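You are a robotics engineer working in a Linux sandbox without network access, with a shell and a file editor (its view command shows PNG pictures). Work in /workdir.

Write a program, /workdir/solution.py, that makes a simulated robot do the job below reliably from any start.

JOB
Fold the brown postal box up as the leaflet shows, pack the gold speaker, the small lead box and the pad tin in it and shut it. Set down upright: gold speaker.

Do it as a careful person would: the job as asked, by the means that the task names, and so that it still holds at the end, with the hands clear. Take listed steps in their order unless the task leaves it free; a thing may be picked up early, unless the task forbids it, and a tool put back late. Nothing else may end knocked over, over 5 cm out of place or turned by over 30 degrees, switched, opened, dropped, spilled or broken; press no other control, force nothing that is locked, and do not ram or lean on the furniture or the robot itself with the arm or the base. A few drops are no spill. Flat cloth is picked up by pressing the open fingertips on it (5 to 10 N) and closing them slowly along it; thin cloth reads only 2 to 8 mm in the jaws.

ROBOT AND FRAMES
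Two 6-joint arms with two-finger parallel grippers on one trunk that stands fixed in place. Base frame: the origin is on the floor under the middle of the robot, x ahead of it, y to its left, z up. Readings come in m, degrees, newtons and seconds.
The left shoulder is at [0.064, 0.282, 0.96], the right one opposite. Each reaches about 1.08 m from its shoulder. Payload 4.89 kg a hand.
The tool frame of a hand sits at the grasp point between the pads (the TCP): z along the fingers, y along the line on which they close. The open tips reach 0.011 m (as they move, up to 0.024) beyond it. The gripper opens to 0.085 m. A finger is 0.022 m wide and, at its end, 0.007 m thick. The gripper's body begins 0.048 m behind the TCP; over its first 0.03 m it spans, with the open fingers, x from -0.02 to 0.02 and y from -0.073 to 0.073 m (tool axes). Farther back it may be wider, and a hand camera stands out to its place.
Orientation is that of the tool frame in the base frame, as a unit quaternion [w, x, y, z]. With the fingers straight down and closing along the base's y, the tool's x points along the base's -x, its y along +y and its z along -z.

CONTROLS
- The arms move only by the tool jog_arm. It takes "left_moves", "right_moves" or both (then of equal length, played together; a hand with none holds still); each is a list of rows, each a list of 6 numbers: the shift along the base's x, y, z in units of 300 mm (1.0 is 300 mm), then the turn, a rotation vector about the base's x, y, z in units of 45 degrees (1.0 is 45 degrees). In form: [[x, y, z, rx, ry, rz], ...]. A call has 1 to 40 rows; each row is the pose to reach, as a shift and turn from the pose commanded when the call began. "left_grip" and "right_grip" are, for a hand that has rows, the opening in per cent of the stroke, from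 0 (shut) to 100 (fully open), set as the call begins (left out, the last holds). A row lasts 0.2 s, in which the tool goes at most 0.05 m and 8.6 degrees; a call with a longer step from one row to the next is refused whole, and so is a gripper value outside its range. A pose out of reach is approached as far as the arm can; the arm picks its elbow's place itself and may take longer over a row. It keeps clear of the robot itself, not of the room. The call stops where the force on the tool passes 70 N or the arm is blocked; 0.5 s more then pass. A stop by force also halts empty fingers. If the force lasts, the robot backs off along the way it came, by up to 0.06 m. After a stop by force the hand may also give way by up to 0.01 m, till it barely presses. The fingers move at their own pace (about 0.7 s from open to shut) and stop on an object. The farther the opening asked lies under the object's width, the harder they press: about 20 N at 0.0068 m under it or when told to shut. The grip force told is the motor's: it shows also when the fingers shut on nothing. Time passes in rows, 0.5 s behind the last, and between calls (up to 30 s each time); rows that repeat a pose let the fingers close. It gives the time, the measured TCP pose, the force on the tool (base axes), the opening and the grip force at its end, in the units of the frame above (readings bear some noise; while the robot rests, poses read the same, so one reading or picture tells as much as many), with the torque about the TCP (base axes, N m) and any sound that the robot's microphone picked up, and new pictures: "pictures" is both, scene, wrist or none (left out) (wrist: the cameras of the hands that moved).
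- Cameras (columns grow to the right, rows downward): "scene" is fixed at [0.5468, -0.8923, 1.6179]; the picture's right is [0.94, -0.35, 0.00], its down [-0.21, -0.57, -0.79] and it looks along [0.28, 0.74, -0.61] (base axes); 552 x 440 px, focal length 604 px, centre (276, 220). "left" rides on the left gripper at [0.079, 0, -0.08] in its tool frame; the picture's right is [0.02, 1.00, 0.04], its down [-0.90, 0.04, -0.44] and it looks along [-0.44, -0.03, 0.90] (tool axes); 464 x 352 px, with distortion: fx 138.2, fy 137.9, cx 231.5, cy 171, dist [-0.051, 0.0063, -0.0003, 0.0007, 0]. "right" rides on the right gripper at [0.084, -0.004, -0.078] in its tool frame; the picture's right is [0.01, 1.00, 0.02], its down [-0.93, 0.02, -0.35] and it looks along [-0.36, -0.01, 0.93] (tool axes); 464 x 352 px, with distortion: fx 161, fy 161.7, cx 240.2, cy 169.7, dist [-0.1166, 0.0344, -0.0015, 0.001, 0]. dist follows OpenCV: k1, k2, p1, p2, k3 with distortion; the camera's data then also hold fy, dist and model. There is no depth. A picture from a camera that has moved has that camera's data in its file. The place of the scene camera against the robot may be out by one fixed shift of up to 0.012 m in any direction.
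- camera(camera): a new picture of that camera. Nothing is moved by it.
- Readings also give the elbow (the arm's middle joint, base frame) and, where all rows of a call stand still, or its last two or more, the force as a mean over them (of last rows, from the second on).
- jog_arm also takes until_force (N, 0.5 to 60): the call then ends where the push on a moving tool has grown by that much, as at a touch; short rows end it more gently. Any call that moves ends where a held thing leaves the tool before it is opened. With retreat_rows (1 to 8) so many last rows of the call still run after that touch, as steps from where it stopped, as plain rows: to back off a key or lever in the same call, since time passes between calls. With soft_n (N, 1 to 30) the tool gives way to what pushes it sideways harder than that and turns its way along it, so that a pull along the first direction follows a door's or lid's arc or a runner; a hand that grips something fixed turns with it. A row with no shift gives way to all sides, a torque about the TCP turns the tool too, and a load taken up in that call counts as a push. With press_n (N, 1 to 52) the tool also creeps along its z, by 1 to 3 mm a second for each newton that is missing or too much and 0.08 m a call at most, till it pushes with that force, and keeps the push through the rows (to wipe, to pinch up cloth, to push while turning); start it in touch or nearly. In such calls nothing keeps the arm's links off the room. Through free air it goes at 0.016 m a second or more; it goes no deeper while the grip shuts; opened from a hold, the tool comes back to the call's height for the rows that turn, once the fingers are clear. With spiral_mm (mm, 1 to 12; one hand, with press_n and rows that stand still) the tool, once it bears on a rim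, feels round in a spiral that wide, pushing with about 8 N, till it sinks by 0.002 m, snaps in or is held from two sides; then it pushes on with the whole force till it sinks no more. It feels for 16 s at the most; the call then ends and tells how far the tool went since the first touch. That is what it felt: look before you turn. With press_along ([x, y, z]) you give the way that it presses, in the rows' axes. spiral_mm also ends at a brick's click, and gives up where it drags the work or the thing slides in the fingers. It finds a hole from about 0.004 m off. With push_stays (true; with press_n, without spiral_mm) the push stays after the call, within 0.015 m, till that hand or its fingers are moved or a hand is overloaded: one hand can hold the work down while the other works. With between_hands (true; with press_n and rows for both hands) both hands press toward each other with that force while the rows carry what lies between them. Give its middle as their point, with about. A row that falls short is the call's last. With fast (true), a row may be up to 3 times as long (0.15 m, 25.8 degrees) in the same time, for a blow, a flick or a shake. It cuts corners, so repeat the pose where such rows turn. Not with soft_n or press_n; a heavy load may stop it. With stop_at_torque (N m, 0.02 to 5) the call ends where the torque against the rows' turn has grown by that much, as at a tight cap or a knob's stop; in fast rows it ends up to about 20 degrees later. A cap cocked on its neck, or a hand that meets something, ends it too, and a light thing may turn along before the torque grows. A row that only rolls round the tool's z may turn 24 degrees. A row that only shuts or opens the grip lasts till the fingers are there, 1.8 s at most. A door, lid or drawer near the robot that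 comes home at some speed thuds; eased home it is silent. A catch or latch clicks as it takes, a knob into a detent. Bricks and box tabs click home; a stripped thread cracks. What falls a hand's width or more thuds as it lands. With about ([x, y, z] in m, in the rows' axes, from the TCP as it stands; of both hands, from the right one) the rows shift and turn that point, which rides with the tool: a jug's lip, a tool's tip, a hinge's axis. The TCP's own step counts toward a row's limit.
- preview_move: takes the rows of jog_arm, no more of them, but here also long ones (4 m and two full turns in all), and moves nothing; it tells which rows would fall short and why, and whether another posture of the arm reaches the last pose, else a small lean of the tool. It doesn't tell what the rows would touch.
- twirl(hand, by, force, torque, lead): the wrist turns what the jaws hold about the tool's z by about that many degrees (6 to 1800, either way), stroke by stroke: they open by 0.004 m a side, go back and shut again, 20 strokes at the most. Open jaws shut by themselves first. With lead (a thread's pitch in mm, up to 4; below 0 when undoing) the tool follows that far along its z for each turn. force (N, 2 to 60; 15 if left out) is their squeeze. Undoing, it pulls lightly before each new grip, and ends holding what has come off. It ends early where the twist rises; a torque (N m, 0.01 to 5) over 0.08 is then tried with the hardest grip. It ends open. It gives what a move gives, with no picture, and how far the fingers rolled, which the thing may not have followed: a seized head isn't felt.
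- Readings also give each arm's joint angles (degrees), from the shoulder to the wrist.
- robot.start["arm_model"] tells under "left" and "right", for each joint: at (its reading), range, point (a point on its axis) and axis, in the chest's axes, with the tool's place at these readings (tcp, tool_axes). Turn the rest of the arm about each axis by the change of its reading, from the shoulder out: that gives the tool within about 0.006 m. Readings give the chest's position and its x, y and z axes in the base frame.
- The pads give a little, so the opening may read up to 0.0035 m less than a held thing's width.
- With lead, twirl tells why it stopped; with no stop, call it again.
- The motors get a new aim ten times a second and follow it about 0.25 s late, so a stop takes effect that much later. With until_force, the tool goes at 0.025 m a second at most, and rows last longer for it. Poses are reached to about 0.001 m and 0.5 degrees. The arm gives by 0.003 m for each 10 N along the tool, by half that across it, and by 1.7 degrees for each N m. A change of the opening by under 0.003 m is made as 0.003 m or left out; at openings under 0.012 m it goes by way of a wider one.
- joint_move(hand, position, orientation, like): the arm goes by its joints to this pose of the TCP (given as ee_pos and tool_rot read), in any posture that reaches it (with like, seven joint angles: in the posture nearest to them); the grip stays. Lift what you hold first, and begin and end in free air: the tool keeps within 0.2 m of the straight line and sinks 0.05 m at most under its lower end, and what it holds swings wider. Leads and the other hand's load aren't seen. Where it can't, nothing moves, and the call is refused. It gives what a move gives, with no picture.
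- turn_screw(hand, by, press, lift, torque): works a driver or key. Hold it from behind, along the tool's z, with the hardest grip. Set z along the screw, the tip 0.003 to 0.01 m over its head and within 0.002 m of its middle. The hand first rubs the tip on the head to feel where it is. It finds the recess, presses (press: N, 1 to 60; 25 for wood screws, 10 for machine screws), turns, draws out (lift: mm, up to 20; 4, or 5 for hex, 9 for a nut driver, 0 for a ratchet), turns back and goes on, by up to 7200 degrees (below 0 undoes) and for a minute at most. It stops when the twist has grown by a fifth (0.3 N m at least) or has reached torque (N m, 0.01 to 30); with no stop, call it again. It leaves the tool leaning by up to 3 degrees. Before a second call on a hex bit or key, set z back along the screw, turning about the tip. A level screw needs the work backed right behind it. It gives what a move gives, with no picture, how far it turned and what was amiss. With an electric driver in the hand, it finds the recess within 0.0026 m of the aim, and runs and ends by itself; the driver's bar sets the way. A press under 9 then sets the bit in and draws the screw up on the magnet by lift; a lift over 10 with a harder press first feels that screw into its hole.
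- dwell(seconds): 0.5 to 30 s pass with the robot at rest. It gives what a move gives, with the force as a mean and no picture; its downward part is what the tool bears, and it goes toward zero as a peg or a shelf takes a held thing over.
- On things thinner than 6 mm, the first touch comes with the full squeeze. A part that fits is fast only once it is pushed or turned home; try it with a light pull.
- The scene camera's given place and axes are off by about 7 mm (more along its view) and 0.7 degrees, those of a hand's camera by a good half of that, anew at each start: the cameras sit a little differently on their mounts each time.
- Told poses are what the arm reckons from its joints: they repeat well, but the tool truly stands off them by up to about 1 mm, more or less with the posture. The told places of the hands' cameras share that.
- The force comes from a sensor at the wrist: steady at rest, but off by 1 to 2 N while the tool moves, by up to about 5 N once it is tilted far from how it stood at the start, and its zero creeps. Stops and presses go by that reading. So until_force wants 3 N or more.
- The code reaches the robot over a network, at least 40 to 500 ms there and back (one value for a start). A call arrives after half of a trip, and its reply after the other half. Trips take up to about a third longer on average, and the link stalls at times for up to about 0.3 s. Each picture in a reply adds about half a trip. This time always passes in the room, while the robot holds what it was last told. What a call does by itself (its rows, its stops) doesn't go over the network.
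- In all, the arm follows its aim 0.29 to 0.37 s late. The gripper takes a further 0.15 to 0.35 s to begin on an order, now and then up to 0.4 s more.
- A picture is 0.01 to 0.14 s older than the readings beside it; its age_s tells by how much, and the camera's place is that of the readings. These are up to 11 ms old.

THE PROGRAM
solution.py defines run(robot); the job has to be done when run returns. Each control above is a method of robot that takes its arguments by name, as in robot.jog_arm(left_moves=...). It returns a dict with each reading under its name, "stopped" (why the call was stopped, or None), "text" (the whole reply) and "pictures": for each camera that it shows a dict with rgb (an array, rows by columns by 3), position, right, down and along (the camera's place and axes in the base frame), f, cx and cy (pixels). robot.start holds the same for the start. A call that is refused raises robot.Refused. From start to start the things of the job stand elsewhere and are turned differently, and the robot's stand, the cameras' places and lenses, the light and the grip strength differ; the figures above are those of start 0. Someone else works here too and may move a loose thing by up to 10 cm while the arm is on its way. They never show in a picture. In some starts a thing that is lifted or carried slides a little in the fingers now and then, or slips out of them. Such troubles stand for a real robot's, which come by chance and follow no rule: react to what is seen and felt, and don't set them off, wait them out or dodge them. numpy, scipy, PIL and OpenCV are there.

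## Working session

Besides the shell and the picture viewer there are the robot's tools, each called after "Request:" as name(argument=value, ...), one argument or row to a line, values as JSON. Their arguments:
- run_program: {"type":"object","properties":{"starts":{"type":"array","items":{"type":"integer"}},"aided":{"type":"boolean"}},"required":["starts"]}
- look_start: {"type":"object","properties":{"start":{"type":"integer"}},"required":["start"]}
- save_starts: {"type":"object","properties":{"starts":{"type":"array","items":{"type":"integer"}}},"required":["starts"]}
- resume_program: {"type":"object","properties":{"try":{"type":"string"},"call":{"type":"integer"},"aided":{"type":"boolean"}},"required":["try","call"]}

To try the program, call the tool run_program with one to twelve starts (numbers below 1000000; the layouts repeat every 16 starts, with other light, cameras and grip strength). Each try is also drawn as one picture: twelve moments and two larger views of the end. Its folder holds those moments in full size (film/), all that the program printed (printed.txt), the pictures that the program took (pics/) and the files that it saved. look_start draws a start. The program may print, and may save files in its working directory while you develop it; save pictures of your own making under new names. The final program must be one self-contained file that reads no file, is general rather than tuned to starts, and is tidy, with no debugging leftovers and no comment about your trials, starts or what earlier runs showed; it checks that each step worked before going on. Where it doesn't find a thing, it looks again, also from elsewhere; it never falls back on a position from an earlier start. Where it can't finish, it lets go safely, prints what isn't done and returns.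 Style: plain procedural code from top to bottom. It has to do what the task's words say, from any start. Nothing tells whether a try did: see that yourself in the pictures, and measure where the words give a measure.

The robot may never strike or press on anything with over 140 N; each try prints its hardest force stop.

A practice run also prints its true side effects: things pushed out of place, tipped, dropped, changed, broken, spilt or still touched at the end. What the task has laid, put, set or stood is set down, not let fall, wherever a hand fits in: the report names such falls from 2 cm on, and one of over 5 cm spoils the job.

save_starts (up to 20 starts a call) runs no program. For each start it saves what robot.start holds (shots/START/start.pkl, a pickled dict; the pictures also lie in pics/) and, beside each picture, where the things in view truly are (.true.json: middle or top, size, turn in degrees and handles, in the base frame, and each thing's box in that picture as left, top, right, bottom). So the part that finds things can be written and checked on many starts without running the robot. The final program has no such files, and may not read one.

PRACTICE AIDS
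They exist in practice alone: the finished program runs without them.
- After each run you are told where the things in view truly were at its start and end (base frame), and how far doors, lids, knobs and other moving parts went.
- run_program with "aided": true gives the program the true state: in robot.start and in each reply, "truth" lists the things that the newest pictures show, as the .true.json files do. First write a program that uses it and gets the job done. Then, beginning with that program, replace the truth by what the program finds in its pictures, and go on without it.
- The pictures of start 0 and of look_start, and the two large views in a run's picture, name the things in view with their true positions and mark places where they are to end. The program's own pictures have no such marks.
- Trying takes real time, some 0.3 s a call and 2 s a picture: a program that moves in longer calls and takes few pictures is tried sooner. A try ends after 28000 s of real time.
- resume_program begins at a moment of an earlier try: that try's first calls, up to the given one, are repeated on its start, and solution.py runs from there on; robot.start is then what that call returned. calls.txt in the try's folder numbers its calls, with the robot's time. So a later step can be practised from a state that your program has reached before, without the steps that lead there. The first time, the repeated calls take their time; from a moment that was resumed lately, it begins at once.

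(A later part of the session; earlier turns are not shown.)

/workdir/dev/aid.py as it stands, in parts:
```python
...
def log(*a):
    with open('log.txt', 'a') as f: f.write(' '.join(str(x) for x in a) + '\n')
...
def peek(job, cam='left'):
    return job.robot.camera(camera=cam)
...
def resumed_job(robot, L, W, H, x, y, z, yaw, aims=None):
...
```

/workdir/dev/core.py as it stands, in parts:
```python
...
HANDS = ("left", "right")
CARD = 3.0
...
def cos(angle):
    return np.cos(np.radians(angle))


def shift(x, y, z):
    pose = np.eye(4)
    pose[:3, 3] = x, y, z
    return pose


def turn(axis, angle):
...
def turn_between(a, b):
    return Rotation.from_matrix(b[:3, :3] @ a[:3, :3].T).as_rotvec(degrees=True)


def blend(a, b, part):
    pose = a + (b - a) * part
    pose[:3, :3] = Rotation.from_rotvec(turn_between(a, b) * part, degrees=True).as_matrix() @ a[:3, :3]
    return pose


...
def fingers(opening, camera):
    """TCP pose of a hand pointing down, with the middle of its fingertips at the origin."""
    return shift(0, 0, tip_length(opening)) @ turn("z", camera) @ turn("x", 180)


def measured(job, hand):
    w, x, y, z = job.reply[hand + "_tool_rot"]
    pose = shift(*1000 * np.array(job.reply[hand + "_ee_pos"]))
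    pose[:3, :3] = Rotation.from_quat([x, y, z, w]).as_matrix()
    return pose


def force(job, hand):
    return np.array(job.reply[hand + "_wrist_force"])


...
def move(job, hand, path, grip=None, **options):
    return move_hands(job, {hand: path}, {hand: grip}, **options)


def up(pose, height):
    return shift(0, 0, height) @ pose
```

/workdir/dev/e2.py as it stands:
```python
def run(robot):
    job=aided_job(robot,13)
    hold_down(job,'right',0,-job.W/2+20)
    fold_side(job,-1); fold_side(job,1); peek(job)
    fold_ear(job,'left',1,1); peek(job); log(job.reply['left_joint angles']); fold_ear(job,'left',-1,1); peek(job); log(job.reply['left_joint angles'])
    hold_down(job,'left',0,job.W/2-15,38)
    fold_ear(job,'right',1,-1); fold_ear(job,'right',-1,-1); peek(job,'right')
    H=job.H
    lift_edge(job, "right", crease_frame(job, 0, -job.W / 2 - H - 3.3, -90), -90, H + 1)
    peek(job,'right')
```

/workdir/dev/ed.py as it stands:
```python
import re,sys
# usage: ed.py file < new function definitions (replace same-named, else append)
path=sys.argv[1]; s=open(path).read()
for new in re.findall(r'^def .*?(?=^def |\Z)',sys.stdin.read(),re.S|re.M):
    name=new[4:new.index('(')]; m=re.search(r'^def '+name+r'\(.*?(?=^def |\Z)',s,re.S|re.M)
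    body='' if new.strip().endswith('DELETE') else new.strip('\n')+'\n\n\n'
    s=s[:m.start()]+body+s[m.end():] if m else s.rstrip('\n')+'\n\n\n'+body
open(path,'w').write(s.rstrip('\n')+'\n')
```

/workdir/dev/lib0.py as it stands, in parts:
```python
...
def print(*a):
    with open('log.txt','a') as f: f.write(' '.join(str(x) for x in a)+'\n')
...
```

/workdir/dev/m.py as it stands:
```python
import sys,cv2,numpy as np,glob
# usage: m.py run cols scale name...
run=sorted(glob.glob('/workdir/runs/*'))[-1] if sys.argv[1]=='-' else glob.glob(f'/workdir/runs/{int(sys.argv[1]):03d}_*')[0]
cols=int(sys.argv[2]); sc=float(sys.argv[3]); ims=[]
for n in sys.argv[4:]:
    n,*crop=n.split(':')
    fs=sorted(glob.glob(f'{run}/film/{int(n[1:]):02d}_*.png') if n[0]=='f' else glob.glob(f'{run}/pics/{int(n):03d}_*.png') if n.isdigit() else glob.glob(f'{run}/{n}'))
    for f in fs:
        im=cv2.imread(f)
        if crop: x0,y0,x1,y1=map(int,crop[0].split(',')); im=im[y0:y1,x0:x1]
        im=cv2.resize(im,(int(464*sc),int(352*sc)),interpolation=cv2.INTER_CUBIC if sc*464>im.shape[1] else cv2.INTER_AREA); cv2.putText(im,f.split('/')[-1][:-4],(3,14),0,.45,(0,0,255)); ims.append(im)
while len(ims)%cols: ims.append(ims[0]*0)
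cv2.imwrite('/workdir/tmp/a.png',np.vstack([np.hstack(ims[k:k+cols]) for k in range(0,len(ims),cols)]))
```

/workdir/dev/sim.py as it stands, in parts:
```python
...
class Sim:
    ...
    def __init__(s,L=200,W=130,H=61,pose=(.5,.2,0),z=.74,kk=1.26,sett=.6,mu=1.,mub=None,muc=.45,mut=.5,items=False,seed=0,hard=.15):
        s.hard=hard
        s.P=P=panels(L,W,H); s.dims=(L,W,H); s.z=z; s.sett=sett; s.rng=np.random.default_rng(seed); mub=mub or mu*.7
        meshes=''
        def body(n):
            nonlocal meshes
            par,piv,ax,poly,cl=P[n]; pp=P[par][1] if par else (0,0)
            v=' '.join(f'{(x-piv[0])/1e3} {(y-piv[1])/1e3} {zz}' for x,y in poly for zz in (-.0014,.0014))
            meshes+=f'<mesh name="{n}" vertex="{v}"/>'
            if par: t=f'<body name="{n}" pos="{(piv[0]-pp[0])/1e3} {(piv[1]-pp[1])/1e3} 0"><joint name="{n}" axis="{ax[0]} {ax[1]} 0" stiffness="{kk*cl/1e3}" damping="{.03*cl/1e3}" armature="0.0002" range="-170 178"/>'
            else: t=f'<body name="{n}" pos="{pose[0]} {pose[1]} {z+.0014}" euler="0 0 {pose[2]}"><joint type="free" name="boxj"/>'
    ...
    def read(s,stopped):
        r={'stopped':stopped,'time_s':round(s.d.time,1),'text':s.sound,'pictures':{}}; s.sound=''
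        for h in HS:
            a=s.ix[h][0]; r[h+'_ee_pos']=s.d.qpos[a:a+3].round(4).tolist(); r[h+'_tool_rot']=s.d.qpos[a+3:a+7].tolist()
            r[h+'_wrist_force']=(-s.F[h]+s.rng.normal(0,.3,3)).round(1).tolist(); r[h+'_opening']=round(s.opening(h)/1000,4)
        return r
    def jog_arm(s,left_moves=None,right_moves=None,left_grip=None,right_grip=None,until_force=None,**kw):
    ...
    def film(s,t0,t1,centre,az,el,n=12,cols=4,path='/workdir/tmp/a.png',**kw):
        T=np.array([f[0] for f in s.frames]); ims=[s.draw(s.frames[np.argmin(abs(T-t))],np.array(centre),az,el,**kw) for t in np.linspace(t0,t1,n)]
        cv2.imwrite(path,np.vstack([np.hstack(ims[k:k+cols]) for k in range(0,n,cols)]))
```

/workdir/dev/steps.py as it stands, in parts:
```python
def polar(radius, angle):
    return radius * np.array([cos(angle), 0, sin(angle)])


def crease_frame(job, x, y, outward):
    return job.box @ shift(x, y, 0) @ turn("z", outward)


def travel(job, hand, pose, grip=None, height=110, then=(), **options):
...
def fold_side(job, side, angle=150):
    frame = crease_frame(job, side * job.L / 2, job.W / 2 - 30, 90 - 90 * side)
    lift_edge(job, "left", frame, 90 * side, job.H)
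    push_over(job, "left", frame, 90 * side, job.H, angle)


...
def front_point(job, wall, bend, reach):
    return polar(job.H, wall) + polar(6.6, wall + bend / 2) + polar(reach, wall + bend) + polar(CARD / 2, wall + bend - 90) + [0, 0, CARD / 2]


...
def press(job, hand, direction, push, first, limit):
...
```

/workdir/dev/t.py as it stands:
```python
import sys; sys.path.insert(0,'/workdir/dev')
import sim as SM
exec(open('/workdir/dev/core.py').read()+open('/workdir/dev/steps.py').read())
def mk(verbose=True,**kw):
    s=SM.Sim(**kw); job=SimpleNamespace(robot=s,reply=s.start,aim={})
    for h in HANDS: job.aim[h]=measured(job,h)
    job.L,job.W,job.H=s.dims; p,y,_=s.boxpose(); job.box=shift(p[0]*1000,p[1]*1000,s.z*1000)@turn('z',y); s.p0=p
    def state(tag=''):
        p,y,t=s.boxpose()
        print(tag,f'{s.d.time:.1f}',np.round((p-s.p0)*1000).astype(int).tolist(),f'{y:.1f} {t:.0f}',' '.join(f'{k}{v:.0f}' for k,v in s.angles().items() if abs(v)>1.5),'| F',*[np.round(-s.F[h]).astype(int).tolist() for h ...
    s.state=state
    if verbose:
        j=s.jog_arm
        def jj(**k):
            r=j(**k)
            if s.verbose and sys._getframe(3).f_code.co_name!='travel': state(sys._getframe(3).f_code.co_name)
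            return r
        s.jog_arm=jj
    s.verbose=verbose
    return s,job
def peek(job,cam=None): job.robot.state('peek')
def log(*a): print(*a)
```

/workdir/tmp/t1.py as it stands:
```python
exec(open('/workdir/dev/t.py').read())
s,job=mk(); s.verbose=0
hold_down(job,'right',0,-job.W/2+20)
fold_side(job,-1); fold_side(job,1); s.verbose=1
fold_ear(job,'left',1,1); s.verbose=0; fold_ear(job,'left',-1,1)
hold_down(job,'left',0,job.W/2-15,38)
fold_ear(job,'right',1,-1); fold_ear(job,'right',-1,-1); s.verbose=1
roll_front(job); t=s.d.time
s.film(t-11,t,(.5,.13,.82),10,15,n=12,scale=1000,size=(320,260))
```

```bash
cd /workdir && grep -v " travel " $(ls -d runs/*|tail -1)/log.txt | sed 's/ [lr] \[[-0-9,]*\]//'
```

```text
[471.         124.         733.83333333] {'name': 'brown postal box', 'centre': [0.471, 0.124, 0.735], 'size': [0.209, 0.139, 0.003], 'yaw': 1.0, 'tilt': 0, 'foot_top_z': [0.734, 0.737]}
2 press 5.8 R [-5,-3,13] e[0,0,7]
3 press 7.2 R [-7,-4,24] e[0,0,11]
5 lift_edge 12.7 L
6 press 14.3 L [-4,0,2]
7 press 15.7 L [-5,0,3]
8 press 17.2 L [-4,2,0] e[-2,0,1]
9 press 18.7 L [-6,1,1] e[-2,1,0]
10 lift_edge 22.2 L [-8,3,5] e[-2,0,1]
11 lift_edge 23.8 L
12 push_over 25.9 L o0.0
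13 push_over 31.3 L [-5,0,8] e[-1,0,3]
14 push_over 33.4 L
17 lift_edge 40.2 L [0,0,2]
18 press 41.8 L [10,2,0] e[4,1,1]
19 lift_edge 45.2 L [6,2,4] e[3,1,2]
20 lift_edge 46.7 L
21 push_over 48.7 L o0.0
22 push_over 54.2 L [6,2,7] e[3,0,4]
23 push_over 56.3 L
24 peek None box [0.472, 0.125, 0.735] 1.0 0 rs75 rbe-4 rfe-4 ns74
27 fold_ear 61.5 L o6.7
28 fold_ear 67.8 L [-6,-5,0] e[-3,-2,-3]
29 peek None box [0.471, 0.127, 0.735] 3.0 0 rbe155 rs86 rfe-4 ns74
30 fold_ear 71.0 L [-3,2,0] e[-1,1,-2]
31 fold_ear 72.9 L o20.0
32 peek None box [0.476, 0.125, 0.735] 0.0 0 rbe83 rs76 rfe-4 ns74
[10.4, 23.5, 0.0, 119.5, 143.2, 90.1, 3.3]
35 fold_ear 80.2 L [0,2,0] o6.0
36 fold_ear 85.7 L [1,0,-4]
37 peek None box [0.475, 0.125, 0.735] 0.0 0 nbe156 ns80 rfe-4 rs76 rbe83
38 fold_ear 88.8 L
39 fold_ear 90.7 L o19.5
40 peek None box [0.475, 0.125, 0.735] 0.0 0 nbe84 ns74 rfe-4 rs76 rbe83
[14.0, 12.6, 0.0, 136.9, 149.5, 89.9, 23.1]
43 press 97.0 L [-6,-1,24] e[1,0,8]
46 fold_ear 105.1 R o6.7
47 fold_ear 111.4 R [0,3,0] e[0,2,-1]
48 peek None box [0.475, 0.124, 0.735] -1.0 0 rfe149 rs80 nbe84 rbe83 ns74
49 fold_ear 114.3 R e[4,23,0] stopped in row 7 (right hand): the held thing left the tool; the commanded pose is now the measured one
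50 fold_ear 117.3 R o20.0
53 fold_ear 124.2 R o6.7
54 fold_ear 129.6 R [5,-1,0]
55 peek None box [0.472, 0.124, 0.736] 0.0 0 nfe156 ns87 nbe84 rbe83 rs76 rfe82
56 fold_ear 132.8 R [2,2,0]
57 fold_ear 134.7 R o20.0
58 peek None box [0.473, 0.123, 0.735] 0.0 0 nfe82 nbe84 rbe83 ns75 rs76 rfe82
61 lift_edge 140.2 R
62 press 141.9 R [0,-3,0]
63 press 143.3 R [0,-3,0]
64 press 144.7 R [0,-3,0]
65 press 146.1 R [0,-3,0]
66 press 147.6 R [0,-3,0]
67 press 149.0 R [1,-2,0]
68 lift_edge 152.5 R
69 lift_edge 154.1 R
70 peek None box [0.473, 0.142, 0.735] 1.0 0 nbe84 rbe83 ns75 rs76 nfe82 rfe81
```

```bash
cd /workdir && sed -n '4,11p;43,46p;60,70p' $(ls -d runs/*|tail -1)/log.txt;  python3 dev/m.py - 2 1 f9 f11
```

```text
3 press 7.2 R [-7,-4,24] e[0,0,11]
4 travel 11.0 L o85.3 r [-8,-3,24]
5 lift_edge 12.7 L r [-7,-4,23]
6 press 14.3 L [-4,0,2] r [-6,-4,23]
7 press 15.7 L [-5,0,3] r [-5,-3,24]
8 press 17.2 L [-4,2,0] e[-2,0,1] r [-6,-4,24]
9 press 18.7 L [-6,1,1] e[-2,1,0] r [-4,-4,23]
10 lift_edge 22.2 L [-8,3,5] e[-2,0,1] r [-1,-3,22]
[14.0, 12.6, 0.0, 136.9, 149.5, 89.9, 23.1]
41 travel 92.2 L r [3,-4,22]
42 travel 95.3 L o0.0 r [2,-3,22]
43 press 97.0 L [-6,-1,24] e[1,0,8] r [3,-2,21]
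57 fold_ear 134.7 R o20.0
58 peek None box [0.473, 0.123, 0.735] 0.0 0 nfe82 nbe84 rbe83 ns75 rs76 rfe82
59 travel 136.3 R
60 travel 138.5 R o85.3
61 lift_edge 140.2 R
62 press 141.9 R [0,-3,0]
63 press 143.3 R [0,-3,0]
64 press 144.7 R [0,-3,0]
65 press 146.1 R [0,-3,0]
66 press 147.6 R [0,-3,0]
67 press 149.0 R [1,-2,0]
```

```bash
cd /workdir && python3 dev/ed.py dev/core.py <<'E'
def move_hands(job, paths, grips=None, speed=200, rest=0, carrying=False, **options):
    rows = {hand: [job.aim[hand]] for hand in paths}
    for goals in zip(*paths.values()):
        starts = [rows[hand][-1] for hand in paths]
        count = max(max(np.linalg.norm((b - a)[:3, 3]) / (0.2 * speed), np.linalg.norm(turn_between(a, b)) / 8.4)
                    for a, b in zip(starts, goals))
        count = int(count) + 1
        for hand, a, b in zip(paths, starts, goals):
            rows[hand] += [blend(a, b, (k + 1) / count) for k in range(count)]
    rows = {hand: poses[1:] + poses[-1:] * rest for hand, poses in rows.items()}
    for first in range(0, max(map(len, rows.values())), 40):
        call = dict(options)
        for hand, poses in rows.items():
            part, start = poses[first:first + 40], job.aim[hand]
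            call[hand + "_moves"] = [np.r_[(p - start)[:3, 3] / 300, turn_between(start, p) / 45].tolist() for p in part]
            if first == 0 and grips and grips.get(hand) is not None:
                call[hand + "_grip"] = min(100.0, grips[hand] / 0.85)
            job.aim[hand] = part[-1]
        job.reply = job.robot.jog_arm(**call)
        if job.reply["stopped"]:
            reason, wanted = job.reply["text"], job.aim
            job.aim = {hand: measured(job, hand) for hand in HANDS}
            for hand in set(HANDS) - set(paths):
                if np.linalg.norm((wanted[hand] - job.aim[hand])[:3, 3]) > 2:
                    move(job, hand, [wanted[hand]], speed=40)
            if carrying or "held thing left" not in reason:
                return False
            row = re.search(r"row (\d+)", reason)
            done = first + (int(row[1]) - 1 if row else len(part) - 1)
            return move_hands(job, {hand: poses[done:] for hand, poses in rows.items()}, grips, speed, **options)
    return True
E
sed -i '1i import re' dev/core.py
python3 dev/ed.py dev/steps.py <<'E'
def hold_down(job, hand, x, y, lean=32):
    side = 1 if hand == "right" else -1
    pose = job.box @ shift(x, y, CARD) @ turn("x", side * lean) @ shift(0, side * 5, 0) @ fingers(0, 180)
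    travel(job, hand, up(pose, 6), 0, rest=2)
    free = force(job, hand)
    press(job, hand, np.array([0, 0, -1]), 30, 17, 32)
    move(job, hand, [shift(*(force(job, hand) - free)[:2] / 2.2, 0) @ job.aim[hand]])
def fold_ear(job, hand, side, end):
    hinge = job.box @ shift(side * job.L / 2, end * (job.W / 2 - 3.5), 0) @ turn("y", side * 8) @ shift(0, 0, job.H - 23)

    def pose(angle, gap, outward=0, lead=11):
        return (hinge @ shift(side * outward, 0, 0) @ turn("z", end * (90 + side * angle)) @ shift(job.H - 17, 0, 0)
                @ fingers(gap, 90 - 90 * side + end * side * lead * abs(cos(angle))))
    travel(job, hand, pose(0, 50, 7), 50)
    move(job, hand, [pose(0, 8)], 8, speed=20, rest=2)
    move(job, hand, [pose(a, 8) for a in np.linspace(0, 156, 24)], rest=2)
    move(job, hand, [pose(a, 8, lead=0) for a in np.linspace(150, 82, 10)], 18)
E
cat dev/core.py dev/steps.py dev/aid.py dev/e2.py > solution.py; python3 -c "import solution";python3 tmp/t1.py | cut -c1-120 | tail -1
```

```text
roll_front 113.5 [0, 0, 0] 0.1 0 f90 t90 i90 ns89 nfe90 nbe85 rs89 rfe90 rbe85 | F [0, 1, 28] [0, 2, 17] b~nbe b~rbe f~n
```

Request:
run_program(
  starts=[13],
  aided=true,
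)

```text
start 13: the program ran to its end; ended at 139 s after 57 calls; force stops 0; side effects: post box is still touched; picture: runs/012_start13/film.png
truly, at the start (base frame, m): brown postal box middle [0.471, 0.124, 0.735], turned 1.0 degrees; gold speaker middle [0.519, -0.324, 0.762], turned 175.0 degrees; brown postal box inside top [0.471, 0.126, 0.737], turned 1.0 degrees; small lead box middle [0.567, -0.264, 0.752], turned 167.0 degrees; pad tin middle [0.578, -0.16, 0.749], turned 141.0 degrees; spray bottle middle [0.705, -0.524, 0.869], turned -171.0 degrees; order tray middle [0.559, -0.258, 0.739], turned 168.0 degrees; brown postal box right side middle [0.607, 0.126, 0.735], turned to -0.0 degrees (shut 90.0, open 0.0); brown postal box right front ear middle [0.608, 0.028, 0.735], turned to -0.0 degrees (shut 90.0, open 0.0); brown postal box front wall middle [0.473, 0.024, 0.735], turned to -0.0 degrees (shut 90.0, open 0.0); brown postal box right back ear middle [0.605, 0.222, 0.735], turned to 0.0 degrees (shut 90.0, open 0.0); brown postal box back wall middle [0.47, 0.225, 0.735], turned to -0.0 degrees (shut 90.0, open 0.0); brown postal box wall top middle [0.473, -0.01, 0.735], turned to 0.0 degrees (shut 90.0, open 0.0); brown postal box inner wall middle [0.474, -0.043, 0.735], turned to 0.0 degrees (shut 90.0, open 0.0); brown postal box left side middle [0.336, 0.122, 0.735], turned to -0.0 degrees (shut 90.0, open 0.0); brown postal box right lid wing middle [0.591, 0.325, 0.735], turned to 0.0 degrees (shut 90.0, open 0.0)
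truly, at the end (base frame, m): brown postal box middle [0.471, 0.125, 0.735], turned 1.0 degrees; gold speaker middle [0.519, -0.324, 0.762], turned 175.0 degrees; brown postal box inside top [0.471, 0.127, 0.737], turned 1.0 degrees; small lead box middle [0.567, -0.264, 0.752], turned 167.0 degrees; pad tin middle [0.578, -0.16, 0.749], turned 141.0 degrees; brown postal box back wall middle [0.468, 0.225, 0.735], turned to 0.0 degrees (shut 90.0, open 0.0); brown postal box inner wall middle [0.475, -0.042, 0.745], turned to 8.7 degrees (shut 90.0, open 0.0); brown postal box wall top middle [0.474, -0.01, 0.736], turned to 7.6 degrees (shut 90.0, open 0.0); brown postal box right back ear middle [0.555, 0.198, 0.773], turned to 81.1 degrees (shut 90.0, open 0.0); brown postal box left back ear middle [0.384, 0.194, 0.772], turned to 80.6 degrees (shut 90.0, open 0.0); brown postal box front wall middle [0.473, 0.024, 0.735], turned to -0.0 degrees (shut 90.0, open 0.0); brown postal box right front ear middle [0.557, 0.055, 0.774], turned to 80.9 degrees (shut 90.0, open 0.0); brown postal box left front ear middle [0.39, 0.053, 0.773], turned to 84.4 degrees (shut 90.0, open 0.0); brown postal box right side middle [0.585, 0.127, 0.764], turned to 72.6 degrees (shut 90.0, open 0.0); brown postal box left side middle [0.358, 0.122, 0.765], turned to 74.2 degrees (shut 90.0, open 0.0); brown postal box lid middle [0.466, 0.32, 0.735], turned to -0.0 degrees (shut 90.0, open 0.0)
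truly, parts that move: brown postal box right side turns from 90 (shut) to 0 (open) degrees: -0 at the start, -0 to 142.3 on the way, 72.6 at the end; brown postal box right front ear turns from 90 (shut) to 0 (open) degrees: -0 at the start, -15.9 to 154.2 on the way, 80.9 at the end; brown postal box front wall turns from 90 (shut) to 0 (open) degrees: -0 at the start, -0 to -0 on the way, -0 at the end; brown postal box right back ear turns from 90 (shut) to 0 (open) degrees: 0 at the start, -15.9 to 153.8 on the way, 81.1 at the end; brown postal box back wall turns from 90 (shut) to 0 (open) degrees: -0 at the start, -0 to -0 on the way, 0 at the end; brown postal box wall top turns from 90 (shut) to 0 (open) degrees: 0 at the start, 0 to 25.9 on the way, 7.6 at the end; brown postal box inner wall turns from 90 (shut) to 0 (open) degrees: 0 at the start, 0 to 27.8 on the way, 8.7 at the end; brown postal box left side turns from 90 (shut) to 0 (open) degrees: -0 at the start, -0 to 142.9 on the way, 74.2 at the end
```

```bash
cd /workdir && grep -v " travel \|push_over" $(ls -d runs/*|tail -1)/log.txt | tail -n +2
```

```text
2 press 6.0 R [-5,-1,17] e[0,0,9]
3 press 7.4 R [-8,-4,29] e[0,0,13]
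4 hold_down 8.4 R [0,3,27] e[3,1,14]
6 lift_edge 13.9 L [0,-1,2] r [0,3,27]
7 press 15.6 L [-5,0,0] r [0,3,26]
8 press 17.0 L [-7,-1,3] e[-2,0,0] r [0,3,26]
9 lift_edge 20.4 L [-7,1,5] e[-2,0,1] r [0,2,26]
10 lift_edge 22.0 L r [0,2,27]
16 lift_edge 38.4 L r [0,2,27]
17 press 40.1 L [7,0,0] e[3,0,1] r [-2,1,27]
18 lift_edge 43.5 L [5,2,4] e[3,0,1] r [-2,1,28]
19 lift_edge 45.0 L r [-2,1,28]
23 peek None box [0.47, 0.124, 0.735] 1.0 0 rs75 rbe-2 rfe-2 nfe-4 ns75 nbe-4
26 fold_ear 59.4 L o7.3 r [-1,0,27]
27 fold_ear 65.5 L [-3,-1,0] r [0,1,27]
28 fold_ear 68.5 L o17.5 r [-1,1,27]
29 peek None box [0.47, 0.123, 0.735] 1.0 0 rbe81 rs74 rfe-2 nfe-4 ns75
[9.6, 25.1, 0.0, 112.7, 130.1, 88.7, 2.4]
32 fold_ear 76.0 L o7.3 r [-1,0,27]
33 fold_ear 82.0 L [0,-4,0] e[0,-2,0] r [-1,1,27]
34 fold_ear 85.0 L o18.0 r [-1,1,27]
35 peek None box [0.47, 0.123, 0.735] 1.0 0 nbe81 ns75 rfe-2 nfe-4 rs74 rbe81
[15.7, 10.9, 0.0, 142.3, 160.9, 92.3, 24.6]
38 press 91.5 L [-6,-2,31] e[0,-1,9] r [0,1,26]
39 hold_down 92.5 L [0,-2,30] e[3,0,9] r [0,1,27]
42 fold_ear 100.0 l [-1,-2,31] R o7.3
43 fold_ear 106.0 l [-1,-2,31] R
44 fold_ear 109.0 l [-1,-2,31] R o17.5
47 fold_ear 115.5 l [-1,-2,30] R o8.5
48 fold_ear 123.1 l [-1,-3,31] R
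49 fold_ear 126.1 l [-1,-2,31] R o17.5
50 peek None box [0.471, 0.123, 0.735] 1.0 0 nfe84 rbe81 nbe81 ns74 rs73 rfe81
53 lift_edge 132.4 l [-1,-2,31] R
54 press 134.1 l [-1,0,31] R [2,-10,1] e[0,-3,0]
55 lift_edge 137.5 l [-1,2,30] R [0,-9,5] e[0,-2,2]
56 lift_edge 139.0 l [-1,2,31] R
57 peek None box [0.471, 0.125, 0.735] 1.0 0 i9 t8 rbe81 nbe81 rfe81 nfe84 rs73 ns74
```

```bash
cd /workdir && cat > dev/e3.py <<'E'
def run(robot):
    job=resumed_job(robot,209,139,61,471,124.5,734,1.0); H=61; x=0
    frame = crease_frame(job, x, -job.W / 2, -90)
    def pose(wall, bend, lean, gap):
        point = front_point(job, wall, bend, H - 2) - polar(16, max(wall + bend, 90 - lean))
        point[2] = max(point[2], 2)
        back = np.interp(wall + bend + lean, [150, 190], [6.5, 0])
        return frame @ shift(*point) @ turn("y", lean) @ shift(gap / 2 + back, 0, 0) @ fingers(gap, -90)
    start = frame @ shift(6, 0, 0) @ np.linalg.inv(frame) @ pose(0, 12, 0, 65)
    move(job, "right", [up(start, 45)], 65, rest=2)
    keys = np.array([(0, 15, 0), (3, 30, 0), (16, 45, 10), (32, 60, 20), (45, 78, 32), (52, 95, 48)])
    move(job, "right", [start], speed=100); peek(job,'right')
    for a,b in zip(keys,keys[1:]):
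        move(job, "right", [pose(*k, 65) for k in np.linspace(a,b,4)], speed=100,rest=2); peek(job,'right')
    move(job, "right", [pose(62, 97, 42, 54), pose(72, 100, 35, 54)], 54, speed=40); peek(job,'right')
    move(job, "right", [pose(82, 100, 27, 46), pose(90, 102, 20, 46)], 46, speed=40); peek(job,'right')
    move(job, "right", [pose(90, 120, 12, 38), pose(90, 135, 6, 38)], 38, speed=40); peek(job,'right')
    move(job, "right", [pose(90, 150, 2, 24), pose(90, 160, 0, 24)], 24, speed=30); peek(job,'right')
    move(job, "right", [pose(90, 180, 0, 10)], 0, speed=30, rest=5); peek(job,'right')
    move(job,'right',[job.aim['right']],30,rest=3)
    move(job,'right',[up(job.aim['right'],120)]); peek(job,'right')
E
cat dev/core.py dev/steps.py dev/aid.py dev/e3.py > solution.py; python3 -c "import solution"
```

```text
(no output)
```

Request:
resume_program(
  try="012_start13",
  call=56,
  aided=true,
)

```text
start 13: the program ran to its end; ended at 169 s after 26 calls; force stops 0; side effects: post box is still touched; picture: runs/013_start13/film.png
truly, at the start (base frame, m): brown postal box middle [0.471, 0.124, 0.735], turned 1.0 degrees; gold speaker middle [0.519, -0.324, 0.762], turned 175.0 degrees; brown postal box inside top [0.471, 0.126, 0.737], turned 1.0 degrees; small lead box middle [0.567, -0.264, 0.752], turned 167.0 degrees; pad tin middle [0.578, -0.16, 0.749], turned 141.0 degrees; spray bottle middle [0.705, -0.524, 0.869], turned -171.0 degrees; order tray middle [0.559, -0.258, 0.739], turned 168.0 degrees; brown postal box right side middle [0.607, 0.126, 0.735], turned to -0.0 degrees (shut 90.0, open 0.0); brown postal box right front ear middle [0.608, 0.028, 0.735], turned to -0.0 degrees (shut 90.0, open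 0.0); brown postal box front wall middle [0.473, 0.024, 0.735], turned to -0.0 degrees (shut 90.0, open 0.0); brown postal box right back ear middle [0.605, 0.222, 0.735], turned to 0.0 degrees (shut 90.0, open 0.0); brown postal box back wall middle [0.47, 0.225, 0.735], turned to -0.0 degrees (shut 90.0, open 0.0); brown postal box wall top middle [0.473, -0.01, 0.735], turned to 0.0 degrees (shut 90.0, open 0.0); brown postal box inner wall middle [0.474, -0.043, 0.735], turned to 0.0 degrees (shut 90.0, open 0.0); brown postal box left side middle [0.336, 0.122, 0.735], turned to -0.0 degrees (shut 90.0, open 0.0); brown postal box right lid wing middle [0.591, 0.325, 0.735], turned to 0.0 degrees (shut 90.0, open 0.0)
truly, at the end (base frame, m): brown postal box middle [0.471, 0.124, 0.735], turned 1.0 degrees; gold speaker middle [0.519, -0.324, 0.762], turned 175.0 degrees; brown postal box inside top [0.471, 0.126, 0.737], turned 1.0 degrees; small lead box middle [0.567, -0.264, 0.752], turned 167.0 degrees; pad tin middle [0.578, -0.16, 0.749], turned 141.0 degrees; brown postal box back wall middle [0.468, 0.225, 0.735], turned to 0.0 degrees (shut 90.0, open 0.0); brown postal box right back ear middle [0.555, 0.197, 0.773], turned to 81.1 degrees (shut 90.0, open 0.0); brown postal box left back ear middle [0.384, 0.193, 0.772], turned to 80.6 degrees (shut 90.0, open 0.0); brown postal box right side middle [0.585, 0.127, 0.764], turned to 72.5 degrees (shut 90.0, open 0.0); brown postal box left side middle [0.358, 0.122, 0.765], turned to 74.2 degrees (shut 90.0, open 0.0); brown postal box lid middle [0.466, 0.32, 0.735], turned to -0.0 degrees (shut 90.0, open 0.0); brown postal box left front ear middle [0.39, 0.053, 0.773], turned to 84.4 degrees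 (shut 90.0, open 0.0); brown postal box right front ear middle [0.557, 0.055, 0.774], turned to 80.9 degrees (shut 90.0, open 0.0); brown postal box front wall middle [0.473, 0.024, 0.735], turned to 0.0 degrees (shut 90.0, open 0.0); brown postal box wall top middle [0.474, -0.01, 0.736], turned to 8.3 degrees (shut 90.0, open 0.0); brown postal box right lid wing middle [0.588, 0.326, 0.735], turned to 0.0 degrees (shut 90.0, open 0.0)
truly, parts that move: brown postal box right side turns from 90 (shut) to 0 (open) degrees: -0 at the start, -0 to 142.3 on the way, 72.5 at the end; brown postal box right front ear turns from 90 (shut) to 0 (open) degrees: -0 at the start, -15.9 to 154.2 on the way, 80.9 at the end; brown postal box front wall turns from 90 (shut) to 0 (open) degrees: -0 at the start, -0 to 1 on the way, 0 at the end; brown postal box right back ear turns from 90 (shut) to 0 (open) degrees: 0 at the start, -15.9 to 153.8 on the way, 81.1 at the end; brown postal box back wall turns from 90 (shut) to 0 (open) degrees: -0 at the start, -0 to -0 on the way, 0 at the end; brown postal box wall top turns from 90 (shut) to 0 (open) degrees: 0 at the start, 0 to 25.9 on the way, 8.3 at the end; brown postal box inner wall turns from 90 (shut) to 0 (open) degrees: 0 at the start, 0 to 27.8 on the way, 9.3 at the end; brown postal box left side turns from 90 (shut) to 0 (open) degrees: -0 at the start, -0 to 142.9 on the way, 74.2 at the end
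```

```bash
cd /workdir && d=$(ls -d runs/*|tail -1); cat $d/log.txt | sed 's/[nr]be8. \?//g'; ls $d/pics/*.png | xargs -n1 basename | tr '\n' ' '
```

```text
1 run 140.6 l [-1,2,30] R o65.3
2 run 142.0 l [-1,1,31] R [1,-2,2]
3 peek None box [0.471, 0.125, 0.735] 1.0 0 i6 t4 rs73 ns74 nfe84 rfe81
4 run 144.4 l [-1,2,31] R [0,-4,1]
5 peek None box [0.471, 0.125, 0.735] 1.0 0 i14 t14 rs73 ns74 nfe84 rfe81
6 run 146.7 l [-1,2,31] R
7 peek None box [0.471, 0.125, 0.735] 1.0 0 i9 t8 rs73 ns74 nfe84 rfe81
8 run 149.1 l [-1,1,31] R [0,-2,-2]
9 peek None box [0.471, 0.125, 0.735] 1.0 0 i9 t8 rs73 ns74 nfe84 rfe81
10 run 151.4 l [-1,1,30] R [-1,-1,-3]
11 peek None box [0.471, 0.125, 0.735] 1.0 0 i9 t8 nfe84 rfe81 rs73 ns74
12 run 153.8 l [-1,1,31] R [-2,-2,-3]
13 peek None box [0.471, 0.125, 0.735] 1.0 0 t8 i9 nfe84 rfe81 rs73 ns74
14 run 156.0 l [-1,1,30] R [-2,-2,-3] o54.5
15 peek None box [0.471, 0.125, 0.735] 1.0 0 nfe84 rfe81 t8 i9 rs73 ns74
16 run 158.2 l [-1,1,30] R [-1,-1,-2] o46.5
17 peek None box [0.471, 0.124, 0.735] 1.0 0 nfe84 rfe81 t8 ns74 i9 rs73
18 run 159.9 l [-1,0,30] R o38.5
19 peek None box [0.471, 0.124, 0.735] 1.0 0 nfe84 rfe81 t8 i9 ns74 rs73
20 run 161.7 l [-1,1,31] R o24.5
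21 peek None box [0.471, 0.124, 0.735] 1.0 0 nfe84 rfe81 t8 i9 ns74 rs73
22 run 164.2 l [-1,1,31] R o0.0
23 peek None box [0.471, 0.124, 0.735] 1.0 0 t8 nfe84 rfe81 i9 rs73 ns74
24 run 166.6 l [-1,1,30] R o30.0
25 run 168.2 l [-1,1,30] R
26 peek None box [0.471, 0.124, 0.735] 1.0 0 rs72 ns74 nfe84 rfe81 t8
078_right.png 080_right.png 083_right.png 085_right.png 087_right.png 089_right.png 092_right.png 094_right.png 096_right.png 098_right.png 101_right.png 104_right.png 
```

```bash
cd /workdir && sed -i 's/mub=mub or mu\*.7/mub=mub or .3/' dev/sim.py && python3 dev/ed.py dev/steps.py <<'E'
def roll_front(job, x=0):
    H = job.H
    frame = crease_frame(job, x, -job.W / 2, -90)
    lift_edge(job, "right", frame, -90, 2 * H + 6, 65, shrink=4)
    peek(job, "right")

    def pose(wall, bend, lean, gap):
        point = front_point(job, wall, bend, H) - polar(24, max(wall + bend, 90 - lean))
        back = np.interp(wall + bend + lean, [150, 190], [6.5, 0])
        return frame @ shift(*point) @ turn("y", lean) @ shift(gap / 2 + back, 0, 0) @ fingers(gap, -90)
    start = shift(*8 * frame[:3, 0]) @ pose(16, 0, 5, 52)
    move(job, "right", [up(start, 90)], 52, rest=2)
    keys = np.array([(18, 0, 5), (55, 0, 25), (85, 8, 30), (90, 45, 30), (90, 85, 30)])
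    keys = np.vstack([np.linspace(a, b, 6)[:-1] for a, b in zip(keys, keys[1:])] + [keys[-1:]])
    move(job, "right", [start] + [pose(*k, 52) for k in keys], speed=70)
    peek(job, "right")
    for bend, lean in (105, 22), (125, 12), (145, 4), (162, 0):
        gap = (CARD / 2 - front_point(job, 90, bend, H - 24)[0]) / cos(lean)
        move(job, "right", [pose(90, bend, lean, gap)], gap, speed=50)
        peek(job, "right")
    move(job, "right", [pose(90, 180, 0, 10)], 0, speed=30, rest=5)
def lift_edge(job, hand, frame, camera, width, angle=55, shrink=0):
    def pose(point):
        return frame @ shift(*point) @ turn("y", 5) @ shift(-42.5, 0, 0) @ fingers(85, camera)
    travel(job, hand, pose([width + 8, 0, 6]), 85)
    move(job, hand, [pose([width + 7, 0, 0])], speed=30, rest=2)
    press(job, hand, -frame[:3, 0], 7, 10, 22)
    radius = width + (job.aim[hand] - pose([width, 0, 0]))[:3, 3] @ frame[:3, 0]
    move(job, hand, [pose(polar(radius - shrink * min(1, a / 25), a)) for a in np.linspace(4, angle, 11)], speed=50, rest=2)
    move(job, hand, [pose(polar(width + 14, a)) for a in (angle, 45, 35)], speed=100)
E
cat > tmp/t1.py <<'E'
exec(open('/workdir/dev/t.py').read())
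import sys
s,job=mk(hard=float(sys.argv[1]),mu=float(sys.argv[2])); s.verbose=0
hold_down(job,'right',0,-job.W/2+20)
fold_side(job,-1); fold_side(job,1)
fold_ear(job,'left',1,1); fold_ear(job,'left',-1,1)
hold_down(job,'left',0,job.W/2-15,38)
fold_ear(job,'right',1,-1); fold_ear(job,'right',-1,-1)
roll_front(job); t=s.d.time; s.state(); print(max(f[3]['f'] for f in s.frames))
s.film(t-11,t,(.5,.13,.82),10,15,n=12,scale=1000,size=(320,260))
E
(python3 tmp/t1.py .15 1 > tmp/o1 & python3 tmp/t1.py 1 .8 > tmp/o2; wait; cat tmp/o1 tmp/o2) | sed 's/[nr]be8. //g' | cut -c1-170
```

```text
peek 106.1 [0, 0, 0] 0.1 0 f19 t7 ns77 nfe85 rs77 rfe85 | F [0, 1, 28] [0, 0, 0] b~nbe b~rbe f~nfe f~rfe nbe~floor nfe~floor rbe~floor rfe~floor
peek 114.5 [0, 0, 0] 0.1 0 f93 t51 i23 ns80 nfe109 rs80 rfe109 | F [0, 0, 28] [0, -1, 6] f~nfe f~rfe i~nfe i~rfe t~nfe t~rfe
peek 115.0 [0, 0, 0] 0.1 0 f92 t54 i42 ns85 nfe109 rs85 rfe109 | F [0, 0, 28] [0, -1, 11] f~nfe f~rfe i~nfe i~rfe
peek 115.7 [0, 0, 0] 0.1 0 f91 t65 i55 ns86 nfe95 rs86 rfe95 | F [0, 0, 28] [0, -2, 7] f~nfe f~rfe i~nfe i~rfe t~nfe t~rfe
peek 116.2 [0, 0, 0] 0.1 0 f89 t78 i63 ns88 nfe91 rs88 rfe91 | F [0, 0, 28] [0, -1, 7] f~nfe f~rfe i~nfe i~rfe t~nfe t~rfe
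peek 116.7 [0, 0, 0] 0.1 0 f89 t85 i74 ns89 nfe90 rs89 rfe90 | F [0, 0, 28] [0, 0, 8] i~nfe i~rfe t~nfe t~rfe
 118.4 [0, 0, 0] 0.1 0 f90 t90 i90 ns89 nfe90 rs89 rfe90 | F [0, 0, 28] [0, 1, 14] f~nfe f~rfe i~nfe i~rfe t~nfe t~rfe
94.21056457255982
peek 106.1 [0, 0, 0] 0.0 0 f38 i-3 ns78 nfe84 rs78 rfe84 | F [0, 1, 28] [0, 0, 0] b~nbe b~rbe f~nfe f~rfe nbe~floor nfe~floor rbe~floor rfe~floor
peek 114.5 [0, 0, 0] 0.0 0 f92 t39 i41 ns80 nfe100 rs80 rfe100 | F [0, 1, 28] [0, -2, 3] f~nfe f~rfe i~nfe i~rfe i~rightfol i~rightk
peek 115.0 [0, 0, 0] 0.0 0 f91 t51 i50 ns84 nfe96 rs84 rfe96 | F [0, 1, 28] [0, -2, 4] f~nfe f~rfe i~nfe i~rfe t~nfe t~rfe
peek 115.7 [0, 0, 0] 0.0 0 f89 t62 i61 ns86 nfe91 rs86 rfe91 | F [0, 1, 28] [0, -2, 5] f~nfe f~rfe i~nfe i~rfe t~nfe t~rfe
peek 116.2 [0, 0, 0] 0.0 0 f88 t71 i71 ns87 nfe89 rs87 rfe89 | F [0, 1, 28] [0, -2, 7] i~nfe i~rfe t~nfe t~rfe
peek 116.7 [0, 0, 0] 0.0 0 f89 t81 i79 ns88 nfe90 rs88 rfe90 | F [0, 1, 28] [0, -1, 7] f~nfe f~rfe i~nfe i~rfe t~nfe t~rfe
 118.4 [0, 0, 0] 0.0 0 f90 t90 i90 ns89 nfe90 rs89 rfe90 | F [0, 1, 28] [0, 1, 13] f~nfe f~rfe i~nfe i~rfe t~nfe t~rfe
92.20808012524546
```

```bash
cd /workdir && cat > dev/e3.py <<'E'
def run(robot):
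    job=resumed_job(robot,209,139,61,471,123.5,734,1.0); H=61; x=0
    roll_front(job); peek(job,'right')
    move(job,'right',[job.aim['right']],30,rest=3)
    move(job,'right',[up(job.aim['right'],100)]); peek(job,'right'); peek(job)
E
cat dev/core.py dev/steps.py dev/aid.py dev/e3.py > solution.py; python3 -c "import solution"
```

```text
(no output)
```

Request:
resume_program(
  try="012_start13",
  call=49,
  aided=true,
)

```text
start 13: the program ran to its end; ended at 169 s after 25 calls; force stops 0; side effects: post box is still touched; picture: runs/014_start13/film.png
truly, at the start (base frame, m): brown postal box middle [0.471, 0.124, 0.735], turned 1.0 degrees; gold speaker middle [0.519, -0.324, 0.762], turned 175.0 degrees; brown postal box inside top [0.471, 0.126, 0.737], turned 1.0 degrees; small lead box middle [0.567, -0.264, 0.752], turned 167.0 degrees; pad tin middle [0.578, -0.16, 0.749], turned 141.0 degrees; spray bottle middle [0.705, -0.524, 0.869], turned -171.0 degrees; order tray middle [0.559, -0.258, 0.739], turned 168.0 degrees; brown postal box right side middle [0.607, 0.126, 0.735], turned to -0.0 degrees (shut 90.0, open 0.0); brown postal box right front ear middle [0.608, 0.028, 0.735], turned to -0.0 degrees (shut 90.0, open 0.0); brown postal box front wall middle [0.473, 0.024, 0.735], turned to -0.0 degrees (shut 90.0, open 0.0); brown postal box right back ear middle [0.605, 0.222, 0.735], turned to 0.0 degrees (shut 90.0, open 0.0); brown postal box back wall middle [0.47, 0.225, 0.735], turned to -0.0 degrees (shut 90.0, open 0.0); brown postal box wall top middle [0.473, -0.01, 0.735], turned to 0.0 degrees (shut 90.0, open 0.0); brown postal box inner wall middle [0.474, -0.043, 0.735], turned to 0.0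 degrees (shut 90.0, open 0.0); brown postal box left side middle [0.336, 0.122, 0.735], turned to -0.0 degrees (shut 90.0, open 0.0); brown postal box right lid wing middle [0.591, 0.325, 0.735], turned to 0.0 degrees (shut 90.0, open 0.0)
truly, at the end (base frame, m): brown postal box middle [0.471, 0.124, 0.735], turned 1.0 degrees; gold speaker middle [0.519, -0.324, 0.762], turned 175.0 degrees; brown postal box inside top [0.471, 0.126, 0.737], turned 1.0 degrees; small lead box middle [0.567, -0.264, 0.752], turned 167.0 degrees; pad tin middle [0.578, -0.16, 0.749], turned 141.0 degrees; brown postal box back wall middle [0.468, 0.225, 0.735], turned to 0.0 degrees (shut 90.0, open 0.0); brown postal box right back ear middle [0.555, 0.197, 0.773], turned to 81.1 degrees (shut 90.0, open 0.0); brown postal box left back ear middle [0.384, 0.193, 0.772], turned to 80.6 degrees (shut 90.0, open 0.0); brown postal box right side middle [0.585, 0.127, 0.764], turned to 72.5 degrees (shut 90.0, open 0.0); brown postal box left side middle [0.358, 0.121, 0.765], turned to 74.2 degrees (shut 90.0, open 0.0); brown postal box lid middle [0.466, 0.32, 0.735], turned to -0.0 degrees (shut 90.0, open 0.0); brown postal box left front ear middle [0.389, 0.053, 0.773], turned to 84.4 degrees (shut 90.0, open 0.0); brown postal box right front ear middle [0.556, 0.055, 0.774], turned to 80.9 degrees (shut 90.0, open 0.0); brown postal box front wall middle [0.473, 0.024, 0.736], turned to 2.1 degrees (shut 90.0, open 0.0); brown postal box wall top middle [0.474, -0.01, 0.738], turned to 2.5 degrees (shut 90.0, open 0.0); brown postal box inner wall middle [0.475, -0.043, 0.74], turned to -1.6 degrees (shut 90.0, open 0.0)
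truly, parts that move: brown postal box right side turns from 90 (shut) to 0 (open) degrees: -0 at the start, -0 to 142.3 on the way, 72.5 at the end; brown postal box right front ear turns from 90 (shut) to 0 (open) degrees: -0 at the start, -15.9 to 154.2 on the way, 80.9 at the end; brown postal box front wall turns from 90 (shut) to 0 (open) degrees: -0 at the start, -0 to 2.1 on the way, 2.1 at the end; brown postal box right back ear turns from 90 (shut) to 0 (open) degrees: 0 at the start, -15.9 to 153.8 on the way, 81.1 at the end; brown postal box back wall turns from 90 (shut) to 0 (open) degrees: -0 at the start, -0 to -0 on the way, 0 at the end; brown postal box wall top turns from 90 (shut) to 0 (open) degrees: 0 at the start, 0 to 2.5 on the way, 2.5 at the end; brown postal box inner wall turns from 90 (shut) to 0 (open) degrees: 0 at the start, -1.6 to 0 on the way, -1.6 at the end; brown postal box left side turns from 90 (shut) to 0 (open) degrees: -0 at the start, -0 to 142.9 on the way, 74.2 at the end
```

```bash
cd /workdir && d=$(ls -d runs/*|tail -1); cat $d/log.txt | sed 's/[nr]be8. \?//g'; ls $d/pics/*.png | xargs -n1 basename | tr '\n' ' '
```

```text
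1 travel 128.2 l [-1,-2,31] R
2 travel 130.4 l [-1,-2,31] R o85.3
3 lift_edge 132.0 l [-1,-2,31] R [0,-2,1]
4 press 133.7 l [-1,-2,31] R [0,-5,2]
5 press 135.1 l [-1,-1,31] R [1,-9,0] e[1,-3,0]
6 lift_edge 140.6 l [-1,0,31] R
7 lift_edge 142.8 l [-1,0,31] R
8 peek None box [0.471, 0.124, 0.735] 1.0 0 t2 i-2 f2 nfe84 rfe81 rs73 ns74
9 roll_front 145.8 l [-1,0,31] R o52.5
10 roll_front 153.7 l [-1,0,31] R [-1,-1,-2]
11 peek None box [0.471, 0.124, 0.735] 1.0 0 f2 rfe81 nfe84 t2 i-2 rs73 ns74
12 roll_front 156.5 l [-1,0,30] R [-1,-2,-2] o46.5
13 peek None box [0.471, 0.124, 0.735] 1.0 0 f2 rfe81 nfe84 t2 i-2 rs73 ns74
14 roll_front 158.1 l [-1,0,31] R [0,-1,-2] o39.3
15 peek None box [0.471, 0.124, 0.735] 1.0 0 f2 nfe84 rfe81 t2 i-2 rs73 ns74
16 roll_front 160.0 l [-1,0,31] R o30.5
17 peek None box [0.471, 0.124, 0.735] 1.0 0 f2 nfe84 rfe81 t2 i-2 rs73 ns74
18 roll_front 162.0 l [-1,0,30] R o21.3
19 peek None box [0.471, 0.124, 0.735] 1.0 0 f2 nfe84 rfe81 t2 i-2 ns74 rs73
20 roll_front 164.6 l [-1,0,31] R o0.0
21 peek None box [0.471, 0.124, 0.735] 1.0 0 f2 t2 nfe84 rfe81 i-2 rs73 ns74
22 run 167.2 l [-1,0,31] R o30.0
23 run 168.6 l [-1,0,30] R
24 peek None box [0.471, 0.124, 0.735] 1.0 0 rs72 ns74 nfe84 rfe81 f2 t2 i-2
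25 peek None box [0.471, 0.124, 0.735] 1.0 0 rs72 ns74 nfe84 rfe81 f2 t2 i-2
076_right.png 080_right.png 082_right.png 084_right.png 086_right.png 089_right.png 091_right.png 094_right.png 095_left.png 
```

```bash
cd /workdir && cat > dev/e3.py <<'E'
def lift_edge(job, hand, frame, camera, width, angle=55, shrink=0):
    def pose(point):
        return frame @ shift(*point) @ turn("y", 5) @ shift(-42.5, 0, 0) @ fingers(85, camera)
    for shrink in (4,1):
        travel(job, hand, pose([width + 8, 0, 6]), 85)
        free=force(job,hand)
        move(job, hand, [pose([width + 7, 0, 0])], speed=30, rest=2)
        press(job, hand, -frame[:3, 0], 7, 10, 22)
        radius = width + (job.aim[hand] - pose([width, 0, 0]))[:3, 3] @ frame[:3, 0]; log(radius-width)
        for a in (4,10,16,22,30,38,46,54,62):
            move(job, hand, [pose(polar(radius - shrink * min(1, a / 25), a))], speed=50, rest=2); peek(job,hand)
            if np.linalg.norm(force(job,hand)-free)<1.5: break
        else: break
    move(job, hand, [pose(polar(width + 14, a)) for a in (angle, 45, 35)], speed=100)
def run(robot):
    job=resumed_job(robot,209,139,61,471,123.5,734,1.0); H=61; x=0
    roll_front(job); peek(job,'right')
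    move(job,'right',[job.aim['right']],30,rest=3)
    move(job,'right',[up(job.aim['right'],100)]); peek(job,'right'); peek(job)
E
cat dev/core.py dev/steps.py dev/aid.py dev/e3.py > solution.py; python3 -c "import solution"
```

```text
(no output)
```

Request:
resume_program(
  try="012_start13",
  call=49,
  aided=true,
)

```text
start 13: the program ran to its end; ended at 204 s after 63 calls; force stops 2, the hardest at 84 N; side effects: post box is still touched; picture: runs/015_start13/film.png
truly, at the start (base frame, m): brown postal box middle [0.471, 0.124, 0.735], turned 1.0 degrees; gold speaker middle [0.519, -0.324, 0.762], turned 175.0 degrees; brown postal box inside top [0.471, 0.126, 0.737], turned 1.0 degrees; small lead box middle [0.567, -0.264, 0.752], turned 167.0 degrees; pad tin middle [0.578, -0.16, 0.749], turned 141.0 degrees; spray bottle middle [0.705, -0.524, 0.869], turned -171.0 degrees; order tray middle [0.559, -0.258, 0.739], turned 168.0 degrees; brown postal box right side middle [0.607, 0.126, 0.735], turned to -0.0 degrees (shut 90.0, open 0.0); brown postal box right front ear middle [0.608, 0.028, 0.735], turned to -0.0 degrees (shut 90.0, open 0.0); brown postal box front wall middle [0.473, 0.024, 0.735], turned to -0.0 degrees (shut 90.0, open 0.0); brown postal box right back ear middle [0.605, 0.222, 0.735], turned to 0.0 degrees (shut 90.0, open 0.0); brown postal box back wall middle [0.47, 0.225, 0.735], turned to -0.0 degrees (shut 90.0, open 0.0); brown postal box wall top middle [0.473, -0.01, 0.735], turned to 0.0 degrees (shut 90.0, open 0.0); brown postal box inner wall middle [0.474, -0.043, 0.735], turned to 0.0 degrees (shut 90.0, open 0.0); brown postal box left side middle [0.336, 0.122, 0.735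], turned to -0.0 degrees (shut 90.0, open 0.0); brown postal box right lid wing middle [0.591, 0.325, 0.735], turned to 0.0 degrees (shut 90.0, open 0.0)
truly, at the end (base frame, m): brown postal box middle [0.473, 0.125, 0.735], turned 1.0 degrees; gold speaker middle [0.519, -0.324, 0.762], turned 175.0 degrees; brown postal box inside top [0.473, 0.127, 0.737], turned 1.0 degrees; small lead box middle [0.567, -0.264, 0.752], turned 167.0 degrees; pad tin middle [0.578, -0.16, 0.749], turned 141.0 degrees; brown postal box back wall middle [0.47, 0.225, 0.735], turned to 0.0 degrees (shut 90.0, open 0.0); brown postal box right back ear middle [0.555, 0.198, 0.772], turned to 81.1 degrees (shut 90.0, open 0.0); brown postal box left back ear middle [0.387, 0.194, 0.772], turned to 80.6 degrees (shut 90.0, open 0.0); brown postal box inner wall middle [0.475, 0.029, 0.822], turned to 7.9 degrees (shut 90.0, open 0.0); brown postal box right side middle [0.585, 0.128, 0.765], turned to 75.6 degrees (shut 90.0, open 0.0); brown postal box left side middle [0.361, 0.122, 0.765], turned to 75.7 degrees (shut 90.0, open 0.0); brown postal box lid middle [0.468, 0.32, 0.735], turned to -0.0 degrees (shut 90.0, open 0.0); brown postal box wall top middle [0.476, 0.022, 0.789], turned to 38.9 degrees (shut 90.0, open 0.0); brown postal box front wall middle [0.475, 0.038, 0.761], turned to 56.3 degrees (shut 90.0, open 0.0); brown postal box left front ear middle [0.393, 0.053, 0.772], turned to 84.4 degrees (shut 90.0, open 0.0); brown postal box right front ear middle [0.557, 0.056, 0.772], turned to 81.2 degrees (shut 90.0, open 0.0)
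truly, parts that move: brown postal box right side turns from 90 (shut) to 0 (open) degrees: -0 at the start, -0 to 79 on the way, 75.6 at the end; brown postal box right front ear turns from 90 (shut) to 0 (open) degrees: -0 at the start, -0 to 138.6 on the way, 81.2 at the end; brown postal box front wall turns from 90 (shut) to 0 (open) degrees: -0 at the start, -0 to 100 on the way, 56.3 at the end; brown postal box right back ear turns from 90 (shut) to 0 (open) degrees: 0 at the start, 0 to 81.1 on the way, 81.1 at the end; brown postal box back wall turns from 90 (shut) to 0 (open) degrees: -0 at the start, -0 to 0.2 on the way, 0 at the end; brown postal box wall top turns from 90 (shut) to 0 (open) degrees: 0 at the start, 0 to 67.6 on the way, 38.9 at the end; brown postal box inner wall turns from 90 (shut) to 0 (open) degrees: 0 at the start, -1.5 to 33.4 on the way, 7.9 at the end; brown postal box left side turns from 90 (shut) to 0 (open) degrees: -0 at the start, -0 to 78.9 on the way, 75.7 at the end
```

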